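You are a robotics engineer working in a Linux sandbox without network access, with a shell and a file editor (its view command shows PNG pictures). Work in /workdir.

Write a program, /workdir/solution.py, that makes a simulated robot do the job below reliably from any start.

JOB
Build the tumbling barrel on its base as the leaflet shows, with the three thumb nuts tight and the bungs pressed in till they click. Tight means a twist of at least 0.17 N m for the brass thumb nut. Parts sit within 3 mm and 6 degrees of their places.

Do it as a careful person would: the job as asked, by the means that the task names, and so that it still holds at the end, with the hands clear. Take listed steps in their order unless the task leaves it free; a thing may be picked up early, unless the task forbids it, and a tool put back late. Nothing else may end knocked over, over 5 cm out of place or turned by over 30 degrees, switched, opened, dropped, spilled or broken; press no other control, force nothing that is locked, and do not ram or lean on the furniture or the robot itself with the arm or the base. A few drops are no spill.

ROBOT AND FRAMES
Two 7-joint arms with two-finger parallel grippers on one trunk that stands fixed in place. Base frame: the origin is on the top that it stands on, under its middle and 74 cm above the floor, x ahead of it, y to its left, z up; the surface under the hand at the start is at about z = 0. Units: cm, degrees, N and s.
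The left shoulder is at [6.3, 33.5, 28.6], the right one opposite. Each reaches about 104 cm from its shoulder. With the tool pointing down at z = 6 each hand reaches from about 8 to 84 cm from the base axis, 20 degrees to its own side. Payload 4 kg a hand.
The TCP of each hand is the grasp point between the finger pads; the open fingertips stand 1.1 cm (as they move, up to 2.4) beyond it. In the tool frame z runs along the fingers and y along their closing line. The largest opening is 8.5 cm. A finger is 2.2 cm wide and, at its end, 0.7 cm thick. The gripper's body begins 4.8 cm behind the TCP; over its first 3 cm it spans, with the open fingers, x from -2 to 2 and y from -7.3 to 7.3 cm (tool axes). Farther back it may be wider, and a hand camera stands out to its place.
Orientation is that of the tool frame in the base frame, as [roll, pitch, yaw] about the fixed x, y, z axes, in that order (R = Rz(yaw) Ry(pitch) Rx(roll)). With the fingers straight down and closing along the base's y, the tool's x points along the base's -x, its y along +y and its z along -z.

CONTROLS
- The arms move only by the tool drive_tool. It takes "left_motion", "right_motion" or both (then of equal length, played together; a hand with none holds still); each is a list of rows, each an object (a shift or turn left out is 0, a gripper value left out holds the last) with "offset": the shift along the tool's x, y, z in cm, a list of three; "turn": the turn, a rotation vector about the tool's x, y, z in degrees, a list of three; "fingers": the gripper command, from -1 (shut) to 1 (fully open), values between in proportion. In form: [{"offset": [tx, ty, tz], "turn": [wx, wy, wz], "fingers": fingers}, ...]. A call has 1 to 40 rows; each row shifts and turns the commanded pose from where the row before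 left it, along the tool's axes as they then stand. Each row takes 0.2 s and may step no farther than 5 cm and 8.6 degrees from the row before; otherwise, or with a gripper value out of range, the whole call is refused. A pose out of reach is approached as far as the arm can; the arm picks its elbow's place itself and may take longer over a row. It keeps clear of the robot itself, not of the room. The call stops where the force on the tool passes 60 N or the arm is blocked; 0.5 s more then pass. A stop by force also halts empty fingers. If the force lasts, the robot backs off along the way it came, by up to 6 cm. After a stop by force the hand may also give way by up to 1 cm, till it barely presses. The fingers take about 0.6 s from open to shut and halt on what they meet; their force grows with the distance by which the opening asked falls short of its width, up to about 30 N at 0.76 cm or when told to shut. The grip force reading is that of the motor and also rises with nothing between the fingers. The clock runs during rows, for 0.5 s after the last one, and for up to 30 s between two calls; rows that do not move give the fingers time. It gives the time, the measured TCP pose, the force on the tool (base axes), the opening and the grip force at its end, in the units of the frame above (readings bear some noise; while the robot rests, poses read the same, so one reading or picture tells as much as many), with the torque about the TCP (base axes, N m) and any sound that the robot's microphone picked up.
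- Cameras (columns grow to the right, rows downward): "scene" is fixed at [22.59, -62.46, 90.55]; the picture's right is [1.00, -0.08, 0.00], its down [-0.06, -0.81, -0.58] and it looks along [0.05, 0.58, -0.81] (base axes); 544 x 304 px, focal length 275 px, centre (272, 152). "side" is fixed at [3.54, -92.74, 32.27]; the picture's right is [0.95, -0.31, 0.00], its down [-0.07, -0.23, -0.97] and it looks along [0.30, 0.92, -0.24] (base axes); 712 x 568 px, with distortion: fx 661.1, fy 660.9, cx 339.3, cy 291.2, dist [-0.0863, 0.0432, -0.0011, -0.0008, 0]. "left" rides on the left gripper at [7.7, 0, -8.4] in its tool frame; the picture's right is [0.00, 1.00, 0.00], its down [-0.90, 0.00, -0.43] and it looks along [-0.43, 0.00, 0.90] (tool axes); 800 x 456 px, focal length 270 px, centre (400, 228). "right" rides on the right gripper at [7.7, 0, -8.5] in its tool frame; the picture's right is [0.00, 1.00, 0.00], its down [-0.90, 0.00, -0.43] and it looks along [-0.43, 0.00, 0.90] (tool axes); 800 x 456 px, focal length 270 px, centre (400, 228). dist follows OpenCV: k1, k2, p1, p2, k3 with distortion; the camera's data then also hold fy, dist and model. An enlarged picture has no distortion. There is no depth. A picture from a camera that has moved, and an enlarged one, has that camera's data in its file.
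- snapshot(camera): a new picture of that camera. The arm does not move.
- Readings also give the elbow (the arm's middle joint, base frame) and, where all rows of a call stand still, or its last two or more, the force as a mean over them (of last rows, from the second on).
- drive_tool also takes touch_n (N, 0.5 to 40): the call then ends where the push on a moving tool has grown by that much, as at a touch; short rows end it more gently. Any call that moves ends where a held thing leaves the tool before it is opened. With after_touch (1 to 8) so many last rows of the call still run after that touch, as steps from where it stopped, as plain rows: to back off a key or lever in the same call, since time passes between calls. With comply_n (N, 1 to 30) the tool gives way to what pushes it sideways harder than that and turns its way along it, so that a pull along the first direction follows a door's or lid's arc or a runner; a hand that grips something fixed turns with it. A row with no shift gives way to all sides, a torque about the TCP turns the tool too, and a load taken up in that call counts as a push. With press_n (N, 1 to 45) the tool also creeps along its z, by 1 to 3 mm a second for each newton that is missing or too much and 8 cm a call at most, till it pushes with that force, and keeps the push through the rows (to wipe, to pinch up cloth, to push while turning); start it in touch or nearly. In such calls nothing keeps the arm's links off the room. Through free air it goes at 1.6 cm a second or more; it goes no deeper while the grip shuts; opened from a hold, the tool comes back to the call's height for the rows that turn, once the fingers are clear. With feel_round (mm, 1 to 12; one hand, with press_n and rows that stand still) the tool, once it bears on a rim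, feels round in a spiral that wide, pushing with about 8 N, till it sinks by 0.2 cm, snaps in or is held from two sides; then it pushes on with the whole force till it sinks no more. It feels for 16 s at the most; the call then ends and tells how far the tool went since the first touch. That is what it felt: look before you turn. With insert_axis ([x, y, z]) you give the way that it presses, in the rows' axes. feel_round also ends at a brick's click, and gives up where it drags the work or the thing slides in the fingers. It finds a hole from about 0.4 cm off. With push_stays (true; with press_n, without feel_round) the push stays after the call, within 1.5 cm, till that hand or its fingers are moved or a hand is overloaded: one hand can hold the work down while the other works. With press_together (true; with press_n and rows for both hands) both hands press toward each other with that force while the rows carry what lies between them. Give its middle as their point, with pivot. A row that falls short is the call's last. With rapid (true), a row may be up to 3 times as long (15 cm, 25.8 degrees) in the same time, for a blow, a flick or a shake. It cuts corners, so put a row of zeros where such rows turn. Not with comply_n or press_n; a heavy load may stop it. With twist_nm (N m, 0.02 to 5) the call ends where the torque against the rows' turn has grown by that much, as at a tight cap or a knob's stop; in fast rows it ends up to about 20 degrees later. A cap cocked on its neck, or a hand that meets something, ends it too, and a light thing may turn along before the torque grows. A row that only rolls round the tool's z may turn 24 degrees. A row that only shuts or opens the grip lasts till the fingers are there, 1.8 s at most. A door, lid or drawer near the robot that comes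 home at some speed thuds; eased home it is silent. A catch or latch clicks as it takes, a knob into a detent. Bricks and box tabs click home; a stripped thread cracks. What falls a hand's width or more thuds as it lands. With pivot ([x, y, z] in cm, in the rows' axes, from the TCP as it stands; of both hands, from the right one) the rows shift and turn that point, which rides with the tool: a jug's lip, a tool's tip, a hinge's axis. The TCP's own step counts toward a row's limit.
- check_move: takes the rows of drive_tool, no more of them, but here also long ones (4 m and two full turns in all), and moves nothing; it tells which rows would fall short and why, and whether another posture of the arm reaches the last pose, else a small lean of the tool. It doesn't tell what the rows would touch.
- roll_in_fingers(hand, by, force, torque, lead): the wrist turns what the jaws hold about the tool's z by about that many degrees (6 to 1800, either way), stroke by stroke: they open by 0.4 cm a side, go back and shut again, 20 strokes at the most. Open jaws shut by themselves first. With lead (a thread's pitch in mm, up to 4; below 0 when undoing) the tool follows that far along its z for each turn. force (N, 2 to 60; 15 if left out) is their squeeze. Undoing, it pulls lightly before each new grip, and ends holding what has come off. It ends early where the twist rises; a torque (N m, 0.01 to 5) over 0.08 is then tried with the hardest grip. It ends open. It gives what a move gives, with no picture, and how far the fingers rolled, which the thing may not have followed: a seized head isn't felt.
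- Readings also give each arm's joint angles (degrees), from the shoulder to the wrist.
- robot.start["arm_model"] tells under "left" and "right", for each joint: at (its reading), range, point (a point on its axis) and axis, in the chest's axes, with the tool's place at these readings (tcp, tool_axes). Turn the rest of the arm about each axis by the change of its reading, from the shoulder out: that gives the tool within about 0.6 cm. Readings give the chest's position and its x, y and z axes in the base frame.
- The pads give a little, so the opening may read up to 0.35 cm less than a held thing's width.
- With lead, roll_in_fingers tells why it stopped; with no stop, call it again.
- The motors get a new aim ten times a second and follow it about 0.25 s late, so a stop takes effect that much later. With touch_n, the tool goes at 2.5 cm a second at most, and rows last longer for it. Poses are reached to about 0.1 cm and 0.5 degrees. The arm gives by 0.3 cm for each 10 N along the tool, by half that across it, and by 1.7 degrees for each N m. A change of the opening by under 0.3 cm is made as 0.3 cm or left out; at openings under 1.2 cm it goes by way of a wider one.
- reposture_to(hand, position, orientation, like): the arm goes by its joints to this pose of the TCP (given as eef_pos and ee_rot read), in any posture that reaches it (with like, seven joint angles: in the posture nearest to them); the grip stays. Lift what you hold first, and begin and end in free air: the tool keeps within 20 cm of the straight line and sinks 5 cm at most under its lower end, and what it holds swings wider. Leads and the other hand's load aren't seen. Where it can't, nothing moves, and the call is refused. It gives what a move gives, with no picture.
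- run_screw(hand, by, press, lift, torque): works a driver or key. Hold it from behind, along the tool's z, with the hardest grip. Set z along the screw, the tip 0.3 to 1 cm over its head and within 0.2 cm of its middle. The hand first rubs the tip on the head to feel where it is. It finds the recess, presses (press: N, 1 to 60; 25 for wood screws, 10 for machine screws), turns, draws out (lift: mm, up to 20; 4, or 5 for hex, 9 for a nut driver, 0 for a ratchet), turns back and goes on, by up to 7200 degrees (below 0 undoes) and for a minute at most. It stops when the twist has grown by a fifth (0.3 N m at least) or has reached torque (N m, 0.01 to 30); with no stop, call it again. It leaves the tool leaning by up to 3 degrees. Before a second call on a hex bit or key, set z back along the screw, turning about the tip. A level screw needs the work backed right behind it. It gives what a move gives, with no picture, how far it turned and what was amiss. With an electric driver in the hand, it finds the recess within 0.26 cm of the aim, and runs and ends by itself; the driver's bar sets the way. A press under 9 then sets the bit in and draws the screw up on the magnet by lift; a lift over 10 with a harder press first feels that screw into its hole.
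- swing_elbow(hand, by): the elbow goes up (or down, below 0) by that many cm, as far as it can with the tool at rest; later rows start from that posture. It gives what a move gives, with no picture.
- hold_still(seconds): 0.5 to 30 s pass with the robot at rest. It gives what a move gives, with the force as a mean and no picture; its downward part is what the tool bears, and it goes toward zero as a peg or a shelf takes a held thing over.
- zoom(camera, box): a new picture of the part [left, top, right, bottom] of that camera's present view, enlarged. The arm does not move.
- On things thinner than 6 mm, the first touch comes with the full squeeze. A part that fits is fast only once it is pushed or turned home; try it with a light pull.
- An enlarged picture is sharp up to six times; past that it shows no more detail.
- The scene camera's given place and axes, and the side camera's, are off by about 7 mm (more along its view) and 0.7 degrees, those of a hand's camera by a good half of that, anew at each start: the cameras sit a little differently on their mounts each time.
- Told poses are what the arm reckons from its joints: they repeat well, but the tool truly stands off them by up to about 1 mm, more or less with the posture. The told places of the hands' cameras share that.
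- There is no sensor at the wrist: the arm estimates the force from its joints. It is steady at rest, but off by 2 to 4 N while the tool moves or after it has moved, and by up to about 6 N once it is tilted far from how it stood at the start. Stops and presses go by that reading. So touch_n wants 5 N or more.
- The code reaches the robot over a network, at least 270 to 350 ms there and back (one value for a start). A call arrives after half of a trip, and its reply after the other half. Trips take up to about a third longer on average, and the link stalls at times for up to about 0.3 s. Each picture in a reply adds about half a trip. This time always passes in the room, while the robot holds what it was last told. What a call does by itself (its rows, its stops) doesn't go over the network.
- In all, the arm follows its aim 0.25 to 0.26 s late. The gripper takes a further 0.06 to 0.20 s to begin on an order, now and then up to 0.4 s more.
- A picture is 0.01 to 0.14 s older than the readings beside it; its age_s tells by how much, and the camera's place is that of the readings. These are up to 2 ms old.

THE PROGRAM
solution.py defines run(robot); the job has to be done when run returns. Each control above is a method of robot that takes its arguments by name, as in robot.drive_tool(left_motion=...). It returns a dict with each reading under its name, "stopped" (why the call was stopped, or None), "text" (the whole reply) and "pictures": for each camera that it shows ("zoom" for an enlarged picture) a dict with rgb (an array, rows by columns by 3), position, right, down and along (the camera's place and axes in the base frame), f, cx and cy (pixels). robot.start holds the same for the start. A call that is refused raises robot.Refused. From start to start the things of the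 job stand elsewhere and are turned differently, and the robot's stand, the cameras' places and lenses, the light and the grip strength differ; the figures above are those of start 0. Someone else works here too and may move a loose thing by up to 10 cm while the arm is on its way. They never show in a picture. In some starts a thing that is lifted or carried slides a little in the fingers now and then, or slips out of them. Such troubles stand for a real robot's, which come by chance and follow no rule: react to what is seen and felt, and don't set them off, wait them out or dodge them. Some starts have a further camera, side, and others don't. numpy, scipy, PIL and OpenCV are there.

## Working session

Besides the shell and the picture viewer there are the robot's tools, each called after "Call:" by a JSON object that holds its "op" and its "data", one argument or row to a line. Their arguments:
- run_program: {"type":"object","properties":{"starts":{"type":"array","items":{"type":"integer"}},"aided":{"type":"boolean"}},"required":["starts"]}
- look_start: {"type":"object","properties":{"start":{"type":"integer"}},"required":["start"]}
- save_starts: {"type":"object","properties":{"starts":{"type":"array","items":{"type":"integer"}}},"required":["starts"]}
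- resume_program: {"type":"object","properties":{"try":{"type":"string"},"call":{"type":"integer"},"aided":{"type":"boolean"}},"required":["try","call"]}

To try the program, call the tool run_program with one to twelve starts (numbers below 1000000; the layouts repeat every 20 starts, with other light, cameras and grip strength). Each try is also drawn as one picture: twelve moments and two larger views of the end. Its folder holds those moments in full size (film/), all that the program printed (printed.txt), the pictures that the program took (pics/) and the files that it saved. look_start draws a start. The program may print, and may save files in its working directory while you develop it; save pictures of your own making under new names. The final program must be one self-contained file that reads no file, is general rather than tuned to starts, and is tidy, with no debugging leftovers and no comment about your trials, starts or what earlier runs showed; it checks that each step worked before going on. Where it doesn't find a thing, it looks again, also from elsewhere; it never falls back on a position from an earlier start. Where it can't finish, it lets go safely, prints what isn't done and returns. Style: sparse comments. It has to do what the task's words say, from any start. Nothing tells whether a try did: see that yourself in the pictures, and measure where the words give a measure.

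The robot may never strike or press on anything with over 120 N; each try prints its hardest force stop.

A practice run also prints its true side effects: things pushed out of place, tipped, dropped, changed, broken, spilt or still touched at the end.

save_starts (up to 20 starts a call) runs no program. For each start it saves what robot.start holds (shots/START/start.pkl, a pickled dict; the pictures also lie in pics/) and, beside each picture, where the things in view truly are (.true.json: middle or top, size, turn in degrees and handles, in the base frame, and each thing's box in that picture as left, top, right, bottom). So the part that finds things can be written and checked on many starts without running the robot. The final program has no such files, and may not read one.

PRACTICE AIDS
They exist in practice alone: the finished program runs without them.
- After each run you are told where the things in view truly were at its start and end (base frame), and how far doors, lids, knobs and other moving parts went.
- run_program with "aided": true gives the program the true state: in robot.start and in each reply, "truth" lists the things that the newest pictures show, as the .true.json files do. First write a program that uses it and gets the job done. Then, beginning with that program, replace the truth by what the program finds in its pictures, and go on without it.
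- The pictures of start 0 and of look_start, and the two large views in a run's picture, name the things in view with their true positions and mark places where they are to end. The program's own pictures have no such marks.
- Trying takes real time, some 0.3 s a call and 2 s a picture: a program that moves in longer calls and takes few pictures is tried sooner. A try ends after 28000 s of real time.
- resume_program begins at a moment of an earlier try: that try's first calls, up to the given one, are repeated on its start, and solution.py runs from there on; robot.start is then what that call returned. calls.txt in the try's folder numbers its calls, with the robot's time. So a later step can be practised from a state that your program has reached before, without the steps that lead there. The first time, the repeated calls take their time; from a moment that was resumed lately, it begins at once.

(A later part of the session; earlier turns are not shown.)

```bash
cd /workdir; cat dev/src/a_math.py dev/src/b_arm.py
```

```text
"""Builds the tumbling barrel on its base. Units: cm, degrees, N."""
from contextlib import suppress
from functools import cached_property, lru_cache
from itertools import combinations, islice, product

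import cv2
import numpy as np
from scipy.ndimage import gaussian_filter1d
from scipy.optimize import least_squares
from scipy.spatial.transform import Rotation

UP = np.array([0.0, 0.0, 1.0])


class Trouble(Exception):
    """The job can't go on."""


class Setback(Exception):
    """A step went wrong and may be tried again."""


# ---------------------------------------------------------------- poses (4 x 4)

def shift(x=0.0, y=0.0, z=0.0):
    T = np.eye(4)
    T[:3, 3] = x, y, z
    return T


def turn(vector):
    T = np.eye(4)
    T[:3, :3] = cv2.Rodrigues(np.radians(np.asarray(vector, float)))[0]
    return T


def rx(angle):
    return turn([angle, 0, 0])


def ry(angle):
    return turn([0, angle, 0])


def rz(angle):
    return turn([0, 0, angle])


def many(shifts, turns):
    poses = np.tile(np.eye(4), (len(shifts), 1, 1))
    poses[:, :3, 3], poses[:, :3, :3] = shifts, Rotation.from_rotvec(np.radians(turns)).as_matrix()
    return poses


def inverse(T):
    return np.linalg.inv(T)


def apply(T, points):
    return np.asarray(points) @ T[:3, :3].T + T[:3, 3]


def rotation(T):
    return np.degrees(Rotation.from_matrix(T[:3, :3]).as_rotvec())


def placed(point, T):
    T = T.copy()
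    T[:3, 3] = point
    return T


def raised(T, z):
    return placed([T[0, 3], T[1, 3], z], T)


def wrap(angle):
    return (angle + 180) % 360 - 180


def unit(angle):
    return np.array([np.cos(np.radians(angle)), np.sin(np.radians(angle)), 0.0])


def heading(vector):
    return np.degrees(np.arctan2(vector[1], vector[0]))


def norm(vector):
    return np.linalg.norm(vector, axis=-1)


def apart(A, B):
    return norm(A[:2, 3] - B[:2, 3])


def lean(T):
    return np.degrees(np.arccos(np.clip(T[2, 2], -1, 1)))


def along(axis):
    """A turn that takes z to the axis and leaves y level."""
    return rz(heading(axis)) @ ry(np.degrees(np.arccos(np.clip(axis[2] / norm(axis), -1, 1))))


def down(yaw, pitch=0.0):
    """Fingers down, the camera's side toward yaw; pitch swings the fingers to that side."""
    return rz(yaw) @ rx(180) @ ry(pitch)


# ---------------------------------------------------------------- arms

MOUNT = shift(7.70, 0, -8.485) @ rz(90) @ rx(-25.5)
FOCAL, CENTRE = 270.5, np.array([400.0, 228.0])
TIP = 2.43
WIDE = 8.5


def tip(opening):
    """How far the fingertips stand beyond the TCP."""
    return min(TIP, (5.68 ** 2 - (opening / 2 - 0.55) ** 2) ** 0.5 - 3.2)


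class Arm:
    def __init__(self, robot, name):
        self.robot, self.name = robot, name
        self.error, self.wood, self.load, self.holds, self.dropped = np.eye(4), None, None, [], None
        self.read_model(robot.start['arm_model'][name], np.array(robot.start['chest position']))
        self.read(robot.start)
        self.aim, self.first_view = self.T, View(self, robot.start['pictures'][name])
        outward = 55 * np.sign(self.shoulder[1])
        self.home = shift(*(self.shoulder + 44 * unit(outward) + 7 * UP)) @ down(outward)

    def read_model(self, model, chest):
        """Straightens the told arm to get its shoulder, link lengths and joint senses."""
        T, axes, points = np.eye(4), [], []
        for axis, point, angle in zip(np.array(model['axis']), np.array(model['point']), model['at']):
            axes.append(T[:3, :3] @ axis)
            points.append(apply(T, point) + chest)
            T = T @ shift(*point) @ turn(-angle * axis / norm(axis)) @ shift(*-point)
        self.sense = np.sign([axis[1 if i % 2 else 2] for i, axis in enumerate(axes)])
        self.flange = np.eye(4)
        self.flange[:3, :3] = np.round(T[:3, :3] @ np.array(model['tool_axes']).T)
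        self.shoulder = np.array([points[0][0], points[0][1], points[1][2]])
        self.links = np.diff([points[1][2], points[3][2], points[5][2], (apply(T, model['tcp']) + chest)[2]])
        self.limit = np.array(model['range'])[:, 1]

    def joints(self, T):
        """Joint angles for a tool pose with the elbow up, or None."""
        upper, fore, hand = self.links
        wrist = T[:3, 3] - hand * T[:3, 2] - self.shoulder
        span = norm(wrist)
        bend = (span ** 2 - upper ** 2 - fore ** 2) / (2 * upper * fore)
        if abs(bend) >= 1:
            return None
        q1, q4 = heading(wrist), np.degrees(np.arccos(bend))
        q2 = np.degrees(np.arccos(wrist[2] / span) - np.arccos((span ** 2 + upper ** 2 - fore ** 2) / (2 * span * upper)))
        rest = (rz(q1) @ ry(q2 + q4)).T @ T @ self.flange.T
        q5, q6 = heading(rest[:, 2]), lean(rest)
        q7 = heading(((rz(q5) @ ry(q6)).T @ rest)[:, 0])
        return np.array([q1, q2, 0, q4, q5, q6, q7]) * self.sense

    def strain(self, T):
        """How awkward a tool pose is; infinite out of reach or with the wrist at the other arm."""
        q = self.joints(T)
        if q is None or min(q[3], abs(q[5])) < 12 or np.any(abs(q[:6]) > self.limit[:6] - [30, 5, 0, 2.5, 65, 4]):
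            return np.inf
        if norm((T[:3, 3] - self.links[2] * T[:3, 2] - self.shoulder * [1, -1, 1])[:2]) < 14:
            return np.inf
        return ((max(0, abs(q[6]) - 80) / 40) ** 2 + max(0, q[3] - 137) / 4 + (max(0, 50 - q[3]) / 12) ** 2
                + (q[4] / 70) ** 2 + max(0, 25 - abs(q[5])) / 6)

    def read(self, reply):
        self.reply = reply
        self.T = shift(*reply[self.name + '_eef_pos'])
        self.T[:3, :3] = Rotation.from_euler('xyz', reply[self.name + '_ee_rot'], degrees=True).as_matrix()
        self.q = np.array(reply[self.name + '_joint angles'])
        self.opening, self.force = reply[self.name + '_opening'], np.array(reply[self.name + '_ft_force'])

    def drive(self, way, opening=None, step=4.8, **options):
        """Leads the commanded pose through the poses of way; False if it was stopped."""
        rows, last, free = [], self.aim, True
        for T in way:
            move = inverse(last) @ T
            count = int(max(1, np.ceil(norm(move[:3, 3]) / step), np.ceil(norm(rotation(move)) / 8.4)))
            spin = rotation(move) / count
            rows += [{'offset': (turn(-i * spin)[:3, :3] @ move[:3, 3] / count).tolist(), 'turn': spin.tolist()}
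                     for i in range(count)]
            last = T
        if opening is not None:
            rows[0]['fingers'] = float(np.clip(opening / 4.26 - 1, -1, 1))
        while rows and free:
            self.read(self.robot.drive_tool(**{self.name + '_motion': rows[:40]}, **options))
            rows, free = rows[40:], not self.reply['stopped'] and 'out of reach' not in self.reply['text']
        if 'as far along as the tool got' in self.reply['text']:
            trail = np.linspace([self.aim, *way[:-1]], way, 600).reshape(-1, 4, 4)
            self.aim = trail[np.argmin(norm(trail[:, :3, 3] - self.T[:3, 3]))]
        else:
            self.aim = last if free else self.T
        self.feel_load()
        return free

    def feel_load(self):
        if self.load and ('left the tool' in self.reply['text'] or self.opening < 0.25):
            self.dropped, self.load = self.held(), None
            raise Setback('it slipped out of the fingers')

    def held(self, view=None):
        """The load in the base frame, now or when the view was taken."""
        return Thing(self.load.kind, (view.tool if view else self.T) @ self.load.T)

    def arrived(self, T, within=0.22):
        miss = inverse(self.T) @ T
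        return norm(miss[:3, 3]) < within and norm(rotation(miss)) < 4 * within

    def go(self, *way, **options):
        """A move through free air."""
        free = self.drive(way, **options)
        if free and not self.arrived(way[-1]):
            self.aim = self.T
            free = self.drive(way[-1:]) and self.arrived(way[-1], 0.6)
        if not free:
            raise Setback('the arm was held up')

    def step(self, T, view, **options):
        """From where the view was taken to T: up before sideways, sideways before down."""
        T = T @ inverse(view.tool) @ self.aim
        corner = raised(T, self.aim[2, 3]) if T[2, 3] < self.aim[2, 3] else raised(self.aim, T[2, 3])
        return self.drive([corner, T], step=0.5, **options)

    def grip(self, opening):
        self.drive([self.aim], opening=opening)

    def wiggle(self, radius):
        """Presses down while the hand goes round in a small circle."""
        middle = self.aim
        self.drive([shift(*(radius * unit(angle))) @ middle for angle in range(0, 720, 45)] + [middle],
                   press_n=12, insert_axis=(-middle[2, :3]).tolist())
        self.aim = raised(middle, self.T[2, 3])

    def feel_in(self, force):
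        self.drive([self.aim] * 8, press_n=force, feel_round=3)
        self.aim = self.T

    def roll(self, angle):
        """Screws on the nut between the fingers; True once it is tight."""
        self.read(self.robot.roll_in_fingers(hand=self.name, by=angle, force=15, torque=0.25, lead=1.0))
        self.aim = self.T
        if self.opening < 1:
            self.dropped = Thing(NUT, self.T)
            raise Setback('it fell off the rod')
        return 'rose to the torque' in self.reply['text']

    def polar(self, T):
        """Azimuth and radius round the shoulder, height, wrist turn and lean of a tool pose."""
        radial = T[:3, 3] - self.shoulder
        local = rz(-heading(radial)) @ placed([0, 0, 0], T)
        axis = np.cross(-UP, local[:3, 2])
        tilt = axis / max(norm(axis), 1e-9) * (180 - lean(local))
        return np.r_[heading(radial), norm(radial[:2]), T[2, 3], heading((turn(-tilt) @ local)[:, 0]), tilt]

    def way(self, T, height, bulge=0):
        """From above the hand to above T, round the shoulder and without winding the wrist past its end."""
        first, last = (self.polar(raised(end, max(height, end[2, 3]))) for end in (self.aim, T))
        wound = -self.q[6] * self.sense[6]
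        first[3] = wound + wrap(first[3] - wound)
        change = last - first
        count = int(max(norm([np.radians(change[0]) * max(first[1], last[1]), abs(change[1]) + 3 * abs(bulge), change[2]]) / 4.5,
                        norm([abs(change[0] + change[3]), *change[4:]]) / 7.8)) + 2
        steps = np.linspace(first, last, count)
        steps[:, 1] += bulge * np.sin(np.linspace(0, np.pi, count))
        return [raised(shift(*(self.shoulder + radius * unit(azimuth))), z) @ rz(azimuth) @ turn(tilt) @ down(wrist)
                for azimuth, radius, z, wrist, *tilt in steps]

    def twisted(self):
        q = self.joints(self.T)
        return q is not None and max(abs(wrap(self.q - q))[[0, 2, 6]]) > 40

    def reposture(self):
        T = self.aim
        with suppress(self.robot.Refused):
            self.read(self.robot.reposture_to(
                hand=self.name, position=T[:3, 3].tolist(), like=self.joints(self.T).tolist(),
                orientation=Rotation.from_matrix(T[:3, :3]).as_euler('xyz', degrees=True).tolist()))
        self.aim = T if self.arrived(T) else self.T

    def picture(self, points=None):
        """The whole view, or one enlarged to show the points."""
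        if points is None:
            return View(self, self.robot.snapshot(camera=self.name)['pictures'][self.name])
        seen = apply(inverse(self.T @ MOUNT @ self.error), points)
        pixels = np.clip(CENTRE + FOCAL * seen[:, :2] / np.maximum(seen[:, 2:], 1e-3), 0, 2 * CENTRE)
        half = CENTRE * np.clip(np.max((np.ptp(pixels, axis=0) / 2 + 10) / CENTRE), 1 / 5, 1)
        middle = np.clip((pixels.min(0) + pixels.max(0)) / 2, half, 2 * CENTRE - half)
        box = np.clip(np.r_[middle - half, middle + half], 0, np.r_[2 * CENTRE, 2 * CENTRE])
        return View(self, self.robot.zoom(camera=self.name, box=box.tolist())['pictures']['zoom'])
```

```bash
cd /workdir; cat dev/src/c_shapes.py
```

```text
# ---------------------------------------------------------------- shapes

def polygon(apothem, sides=36, first=0.0, at=(0, 0, 0)):
    reach = apothem / np.cos(np.pi / sides)
    return np.array([at + reach * unit(first + 360 * (i + 0.5) / sides) for i in range(sides)])[:, :2]


def oblong(x0, x1, y0, y1):
    return [(x0, y0), (x1, y0), (x1, y1), (x0, y1)]


def edge(a, b, face, other, sharp=True):
    """Samples of an edge: point, direction, the normals of both faces, and whether it shows face-on too."""
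    a, b = np.array(a, float), np.array(b, float)
    count = 8 if sharp else int(norm(b - a)) + 2
    return [np.r_[a + (b - a) * (i + 0.5) / count, (b - a) / norm(b - a), face, other, sharp] for i in range(count)]


def ring(radius, z, face=UP, at=(0, 0, 0), upright=True):
    return [np.r_[at + radius * unit(angle) + z * UP, unit(angle + 90), face, unit(angle) if upright else face, True]
            for angle in np.arange(0, 360, 15 if radius < 3 else 5)]


def hole(radius, z, at=(0, 0, 0), face=UP):
    return ring(radius, z, face, at, upright=False)


def wall(a, b):
    """Where a black wall of the base, facing to the right of a-b, meets the bright floor."""
    face = np.cross(b - a, UP) / norm(b - a)
    return edge(a + 0.8 * UP, b + 0.8 * UP, face, face) + edge(a + 2.2 * UP, b + 2.2 * UP, face, UP, False) * 2


class Solid:
    """An upright convex prism."""

    def __init__(self, outline, low, high):
        self.outline, self.low, self.high = np.array(outline, float), low, high
        sides = np.roll(self.outline, -1, 0) - self.outline
        normals = sides[:, ::-1] * [1, -1] / norm(sides)[:, None]
        self.normals = np.r_[np.c_[normals, np.zeros(len(normals))], [UP, -UP]]
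        self.depths = np.r_[np.sum(normals * self.outline, 1), high, -low]
        self.corners = np.array([[*corner, z] for z in (low, high) for corner in self.outline])

    def beyond(self, points):
        return points @ self.normals.T - self.depths

    def edges(self):
        (low, high), faces, found = np.split(self.corners, 2), self.normals[:-2], []
        for i in range(len(faces)):
            found += edge(low[i], high[i], faces[i - 1], faces[i], len(faces) < 9)
            if len(faces) < 9:
                found += edge(low[i - 1], low[i], faces[i - 1], -UP) + edge(high[i - 1], high[i], faces[i - 1], UP)
        return found


class Cylinder(Solid):
    def __init__(self, radius, low, high, at=(0, 0, 0)):
        super().__init__(polygon(radius, at=at), low, high)
        self.rims = ring(radius, low, -UP, at) + ring(radius, high, UP, at)

    def edges(self):
        return super().edges() + self.rims


class Kind:
    """A sort of thing, standing on its origin.

    To mount a part, the fingertips take it at the height level, where it is width wide. It meets its seat entry above
    its place. holds are the yaws and widths at which a fallen one can be pinched, and stations the heights.
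    hues bounds its red-green and green-blue against the bench's."""

    def __init__(self, name, solids, width=0.0, level=0.0, entry=1.4, symmetry=360, yaws=(0,), holds=None, stations=None,
                 hues=None, marks=(), plain=False):
        self.name, self.solids, self.width, self.level, self.entry = name, solids, width, level, entry
        self.turns, self.yaws, self.hues, self.holds = range(0, 360, symmetry), yaws, hues, holds or {0: width}
        self.corners = np.concatenate([solid.corners for solid in solids])
        self.height, self.radius = self.corners[:, 2].max(), norm(self.corners[:, :2]).max()
        self.stations, self.long = stations or np.linspace(1.3, self.height - 1.3, 5), self.height > 9
        self.edges = np.array([*marks, *([] if plain else sum((solid.edges() for solid in solids), []))])

    def grasp(self, yaw, pitch):
        cos, sin, _ = unit(pitch)
        return shift(z=self.level + cos + 0.8 * abs(sin)) @ down(yaw, pitch) @ shift(z=1 - tip(self.width))

    def righted(self, G, width):
        """The hand's pose on a part after it has shut at the pose G; thin parts turn their faces to the pads."""
        if width > 1:
            return G
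        swing = Rotation.align_vectors([[0, np.sign(G[1, 1]), 0]], [G[:3, 1]])[0].as_rotvec(degrees=True)
        return placed(apply(G, 1.4 * UP) * [1, 0, 1], turn(swing) @ G) @ shift(z=-1.4)

    def rests(self, G):
        """The cost and the pose of each way in which a hand at the pose G on a part can put it down.
        A squat part rights itself from a small lean."""
        for roll in (0,) if self is PLATE else (0, 180, 90, -90) if self.long else (0, 13, -13, 26, -26, 90, -90):
            rest = ry(roll) @ rz(90 - heading(G[:, 1]))
            if (pitch := 180 - lean(rest @ G)) < 80:
                yield (abs(roll) % 180 / 18) ** 2 + (pitch / 38) ** 2, raised(rest, -apply(rest, self.corners)[:, 2].min())


@lru_cache(256)
def shadow(kind, pose):
    """A box round a thing, and the planes that bound each of its solids together with the room under it."""
    T, hulls = np.reshape(pose, (4, 4)), []
    for solid in kind.solids:
        normals = solid.normals @ T[:3, :3].T
        depths, upper = solid.depths + normals @ T[:3, 3], normals[:, 2] > 0.02
        rim = Solid(cv2.convexHull(np.float32(apply(T, solid.corners)[:, :2].round(2)))[:, 0], 0, 0)
        hulls.append((np.r_[normals[upper], rim.normals[:-2]], np.r_[depths[upper], rim.depths[:-2]]))
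    corners = apply(T, kind.corners)
    return (corners.min(0) - [3, 3, np.inf], corners.max(0) + 3), hulls


class Thing:
    def __init__(self, kind, T):
        self.kind, self.T, self.doubted = kind, T, False

    def at(self, height=0.5):
        return apply(self.T, height * self.kind.height * UP)

    def corners(self):
        return apply(self.T, self.kind.corners)

    def square_up(self):
        """Of the poses that look the same, takes the handiest."""
        if self.kind.long and lean(self.T) > 90:
            self.T = self.T @ shift(z=self.kind.height) @ ry(180)
        if len(self.kind.turns) > 6:
            self.T = placed(self.T[:3, 3], along(self.T[:3, 2]))

    def is_prone(self):
        """A stave on its wide face: the pads slide off its bevels unless they reach below them."""
        return self.kind is STAVE and self.T[2, 1] < -0.7

    def is_at(self, T):
        return (norm(self.at() - Thing(self.kind, T).at()) < 0.45
                and any(norm(rotation(inverse(T @ rz(a)) @ self.T)) < 10 for a in self.kind.turns))

    def distance(self, points):
        """From the points to the thing, counting all that lies under it as solid."""
        (low, high), hulls = shadow(self.kind, tuple(self.T.ravel()))
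        points = np.asarray(points)
        points = points[np.all((points > low) & (points < high), 1)]
        return min((points @ normals.T - depths).max(1).min(initial=3.0) for normals, depths in hulls) if len(points) else 3.0

    def holds(self, points):
        local = apply(inverse(self.T), points)
        return np.any([solid.beyond(local).max(1) < 0 for solid in self.kind.solids], 0)

    def cuts(self, eye, points):
        """The share of each line from the eye to a point that lies before the thing."""
        local, shares = apply(inverse(self.T), np.r_[[eye], points]), np.ones(len(points))
        for solid in self.kind.solids:
            depths = solid.beyond(local) + 0.02
            start, end = depths[0], depths[1:]
            open_ = ~((start > 0) & (end > 0)).any(1)
            crossing = start / (start - end[open_] + 1e-12)
            into, out = np.where(start > 0, crossing, 0).max(1), np.where(end[open_] > 0, crossing, 1).min(1)
            shares[open_] = np.minimum(shares[open_], np.where(into < out, into, 1))
        return shares

    def hides(self, eye, points):
        return self.cuts(eye, points) < 1


def base_kind():
    solids, marks = [Cylinder(9.7, 0, 0.8), Solid(polygon(1.13, 6, 30), 0.8, 2.2)], ring(9.7, 0.8)
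    for angle in range(0, 360, 60):
        out, side = unit(angle), unit(angle + 90)
        solids.append(Solid([(r * out + s * r * side / 3 ** 0.5)[:2] for r, s in ((4.77, -1), (6.5, -1), (6.5, 1), (4.77, 1))], 0.8, 2.2))
        marks += wall(6.5 * out - 3.5 * side, 6.5 * out + 3.5 * side) + wall(4.77 * out + 1.9 * side, 4.77 * out - 1.9 * side)
    for angle in THIRDS:
        out, side = -unit(angle), 0.58 * unit(angle - 90)
        solids += [Solid([(r * out + s * side)[:2] for r, s in ((1, -1), (5.2, -1), (5.2, 1), (1, 1))], 0.8, 2.2),
                   Cylinder(0.6, 0.8, 12.4, -8.5 * out)]
        marks += wall(1.6 * out - side, 4.6 * out - side) + wall(4.6 * out + side, 1.6 * out + side)
        marks += hole(0.22, 12.4, -8.5 * out)[::3]
    return Kind('base', solids, symmetry=120, marks=marks, plain=True)


def leaflet_lines():
    """The rim of the sloping leaflet and the rules between its rows; y is up."""
    up, face, side = unit(60), unit(150), UP
    lines = [(s * up + z * side, s * up + (z + 14) * side) for s in (0.5, 9.8, 18.8, 31) for z in (-21, -7, 7)]
    lines += [(s * up + z * side, (s + 7.5) * up + z * side) for s in (1, 8.5, 16, 23.5) for z in (-21, 21)]
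    return sum((edge(a, b, face, face) for a, b in lines), [])


def pad_lines(side):
    """The rim of a pad of the open gripper, in the tool frame."""
    rim = [(-0.96, 0, -3.5), (-0.96, 0, -0.6), (-0.78, 0, -0.18), (-0.36, 0, 0), (0.64, 0, 0), (1.12, 0, -0.25), (1.12, 0.7, -0.25)]
    rim, face = (np.array(rim) + [0, 4.26, tip(WIDE) - 0.05]) * [1, side, 1], [0, -side, 0]
    return sum((edge(a, b, face, face)[::1 if norm(b - a) > 0.65 else 3] for a, b in zip(rim, rim[1:])), [])


THIRDS = (90, 210, 330)
GREY, BLUE, WOOD = ((-0.6, -0.75), (-0.04, -0.09)), ((-3, -3), (-0.15, -0.44)), ((-0.14, -0.2), (0.15, 0.2))
AXLE = Kind('axle', [Solid(polygon(0.8, 6, 30), 0.15, 13.85), Solid(polygon(0.65, 6, 30), 0, 14)], 1.6, 8.5, symmetry=60,
            holds={0: 1.6, 30: 1.72}, hues=GREY)
VANE = Kind('vane', [Solid(oblong(-2, 2, -0.25, 0.25), 0.03, 9.8)], 0.5, 6.0, symmetry=180, holds={0: 0.5, 90: 4.0}, hues=BLUE)
STAVE = Kind('stave', [Solid([(-2.94, -0.4), (2.94, -0.4), (3.4, 0.4), (-3.4, 0.4)], 0, 10)], 0.8, 8.5, yaws=(0, 180),
             holds={0: 0.8, 90: 6.7, 180: 0.8, 270: 6.7}, hues=WOOD)
TUBE = Kind('tube', [Cylinder(0.7, 0.03, 10)], 1.4, 5.2, 11.6, 15, hues=GREY)
PLATE = Kind('plate', [Solid(polygon(6.45, 6), 0, 0.8), Cylinder(9.7, 0.8, 1.6), Cylinder(1.7, 1.6, 3.8)],
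             3.4, 1.75, 4.8, 120, range(90, 210, 15), dict.fromkeys(range(0, 120, 30), 3.4), [3.0], ((-2, -0.3), (-0.33, 0.3)),
             sum((hole(0.45, 1.6, 8.5 * unit(angle)) + hole(1.05, 1.6, 3.6 * unit(angle)) for angle in THIRDS), []))
NUT = Kind('nut', [Cylinder(0.7, 0, 0.45), Cylinder(1.25, 0.45, 1.5)], 2.5, 0.5, 0.8, 15, stations=[0.95, 1.35],
           hues=((-0.25, 0.3), (0.2, 3)), marks=hole(0.4, 1.5) + hole(0.4, 0, face=-UP))
BUNG = Kind('bung', [Cylinder(0.88, 0, 0.2), Cylinder(1.05, 0.2, 0.7), Cylinder(1.34, 0.7, 0.97), Cylinder(0.78, 0.97, 2.36)],
            1.6, 1.18, 0.7, 15, holds={0: 2.7}, stations=[0.9, 1.35], hues=((0.22, 0), (2, 3)))
BASE = base_kind()
ROD = Kind('rod', [Cylinder(0.3, 9, 12.3), Cylinder(0.22, 12.3, 12.4)])
LEAFLET = Kind('leaflet', [Solid([(0, 0), (19.5, 0), (15.6, 27)], -21, 21)], plain=True, marks=leaflet_lines())
STRIP = Kind('strip', [Solid(oblong(8.7, 13, -38.7, -12), 0, 0.4)], plain=True)
WALL = Kind('wall', [Solid(oblong(37.8, 60, -130, 130), 0, 90)], plain=True)
NEXT_BENCH = Kind('next bench', [Solid(oblong(-22, 38, -30, 30), 0, 14), Solid(oblong(13, 38, -24, 24), 0, 28)], plain=True)
PADS = Kind('pads', [Solid(oblong(-1, 1, -5, 5), -9, -8)], plain=True, marks=pad_lines(1) + pad_lines(-1))
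COLUMN = Kind('column', [Cylinder(4.8, 0, 36)])
BENCH = (-41, -59), (37, 47)

# Where the parts stand in the rack, and where they go on the base.
STOCK = ([(AXLE, shift(7.5, 9.5, 0.6) @ rz(90))] + [(VANE, shift(x, 9.5, 0.6) @ rz(90)) for x in (-1, -5.5, -10)]
         + [(STAVE, shift(x, 0, 0.6) @ rz(-90)) for x in (10, 6, 2, -2, -6, -10)]
         + [(TUBE, shift(x, 16.4, 0.6)) for x in (7, 0, -7)])
STEPS = [(AXLE, [shift(z=0.8)]),
         (VANE, [rz(angle) @ shift(3.24, 0, 0.8) for angle in (30, 150, 270)]),
         (STAVE, [rz(angle - 90) @ shift(0, 5.6, 0.8) for angle in (0, 60, 120)]),
         (STAVE, [rz(angle - 90) @ shift(0, 5.6, 0.8) for angle in (180, 240, 300)]),
         (TUBE, [rz(angle) @ shift(8.5, 0, 0.8) for angle in THIRDS]),
         (PLATE, [shift(z=10.0)]),
         (NUT, [rz(angle) @ shift(8.5, 0, 11.6) for angle in THIRDS]),
         (BUNG, [rz(angle) @ shift(3.6, 0, 10.9) for angle in THIRDS])]


def holder(kind, T):
    x, y = abs(kind.corners[:, :2]).max(0) + 0.48
    return Solid(apply(T, np.c_[oblong(-x, x, -y, y), np.zeros(4)])[:, :2], 0.6, 2.1)


RACK = Kind('rack', [Solid(oblong(-12.7, 12.7, -4.8, 18.8), 0, 0.6)] + [holder(kind, T) for kind, T in STOCK])
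STOCKED = Kind('stocked rack', RACK.solids + [Solid(apply(T, np.c_[kind.solids[0].outline, 0 * kind.solids[0].outline[:, 0]])[:, :2],
                                                    0.6, 0.6 + kind.height) for kind, T in STOCK], plain=True,
               marks=RACK.solids[0].edges() + [np.r_[apply(T, row[:3]), (row[3:12].reshape(3, 3) @ T[:3, :3].T).ravel(), row[12]]
                                               for kind, T in STOCK for row in kind.edges[::2] if row[2] > 2.2])
BASE_TOPS = np.r_[BASE.edges[BASE.edges[:, 2] == 2.2][::2], hole(9.7, 0.8)[::2]]
RACK_TOPS = STOCKED.edges[abs(STOCKED.edges[:, 2] - 10.5) < 0.15]


def skin(x0, x1, y0, y1, zs, pitch=0.95):
    """Points round an oblong at each of the heights zs."""
    xs, ys = (np.linspace(a, b, int((b - a) / pitch) + 2) for a, b in ((x0, x1), (y0, y1)))
    return [(x, y, z) for x, y, z in product(xs, ys, zs) if x in (x0, x1) or y in (y0, y1) or len(zs) > 1 and z == zs[0]]


@lru_cache(64)
def hand_points(opening):
    """Points on the skin of the gripper, its camera and the wrist, in the tool frame; the fingers may yet close a little."""
    h, end, points = opening / 2, tip(max(opening - 1.2, 0)), []
    # Across a finger: z, half its breadth, its inner and its outer side.
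    cuts = np.array([(-8.3, 1.95, 3, 6.4 + h / 4), (-6.4, 1.35, 3, 6.4 + h / 4), (end - 4.5, 1.35, h, h + 3.2),
                     (end - 2.7, 1.1, h, h + 1.35), (end - 0.7, 1.1, h, h + 1.35), (end - 0.4, 1.1, h, h + 0.7), (end, 0.75, h, h + 0.7)])
    for z in np.r_[cuts[-2:, 0], np.arange(end - 0.7, -8.3, -0.8)]:
        x, inner, outer = (np.interp(z, cuts[:, 0], column) for column in cuts.T[1:])
        points += skin(-x, x, inner, outer, [z]) + skin(-x, x, -outer, -inner, [z])
    for x0, x1, y, z0, z1 in ((-1.95, 1.95, 4, -4.8, -7.5), (-3.75, 3.75, 3.75, -7.5, -13), (-5.5, -3.75, 2.5, -8.3, -10),
                              (3.75, 9.9, 1.4, -8, -12.5), (3, 7.9, 4.7, -14, -15)):
        points += skin(x0, x1, -y, y, np.arange(z0, z1, -0.95))
    points += [4.6 * unit(angle + 9 * z) - z * UP for z in range(13, 35) for angle in range(0, 360, 15 if z < 19 else 60)]
    return np.array(points, float)


def fingers(tool, opening):
    """Both fingers as things that hide part of a picture."""
    h = opening / 2 + 0.07 if opening > 0.3 else -0.1
    kind = Kind('finger', [Solid(oblong(h, h + 1.4, -2.5, tip(opening) + 0.1), -1.2, 1.2),
                           Solid([(h, -1.3), (h / 3 + 0.5, -7), (7 + h / 4, -7), (h + 3.4, -1.8), (h + 1.5, 0)], -1.9, 1.9)], plain=True)
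    return [Thing(kind, tool @ rz(side) @ rx(90)) for side in (90, -90)]
```

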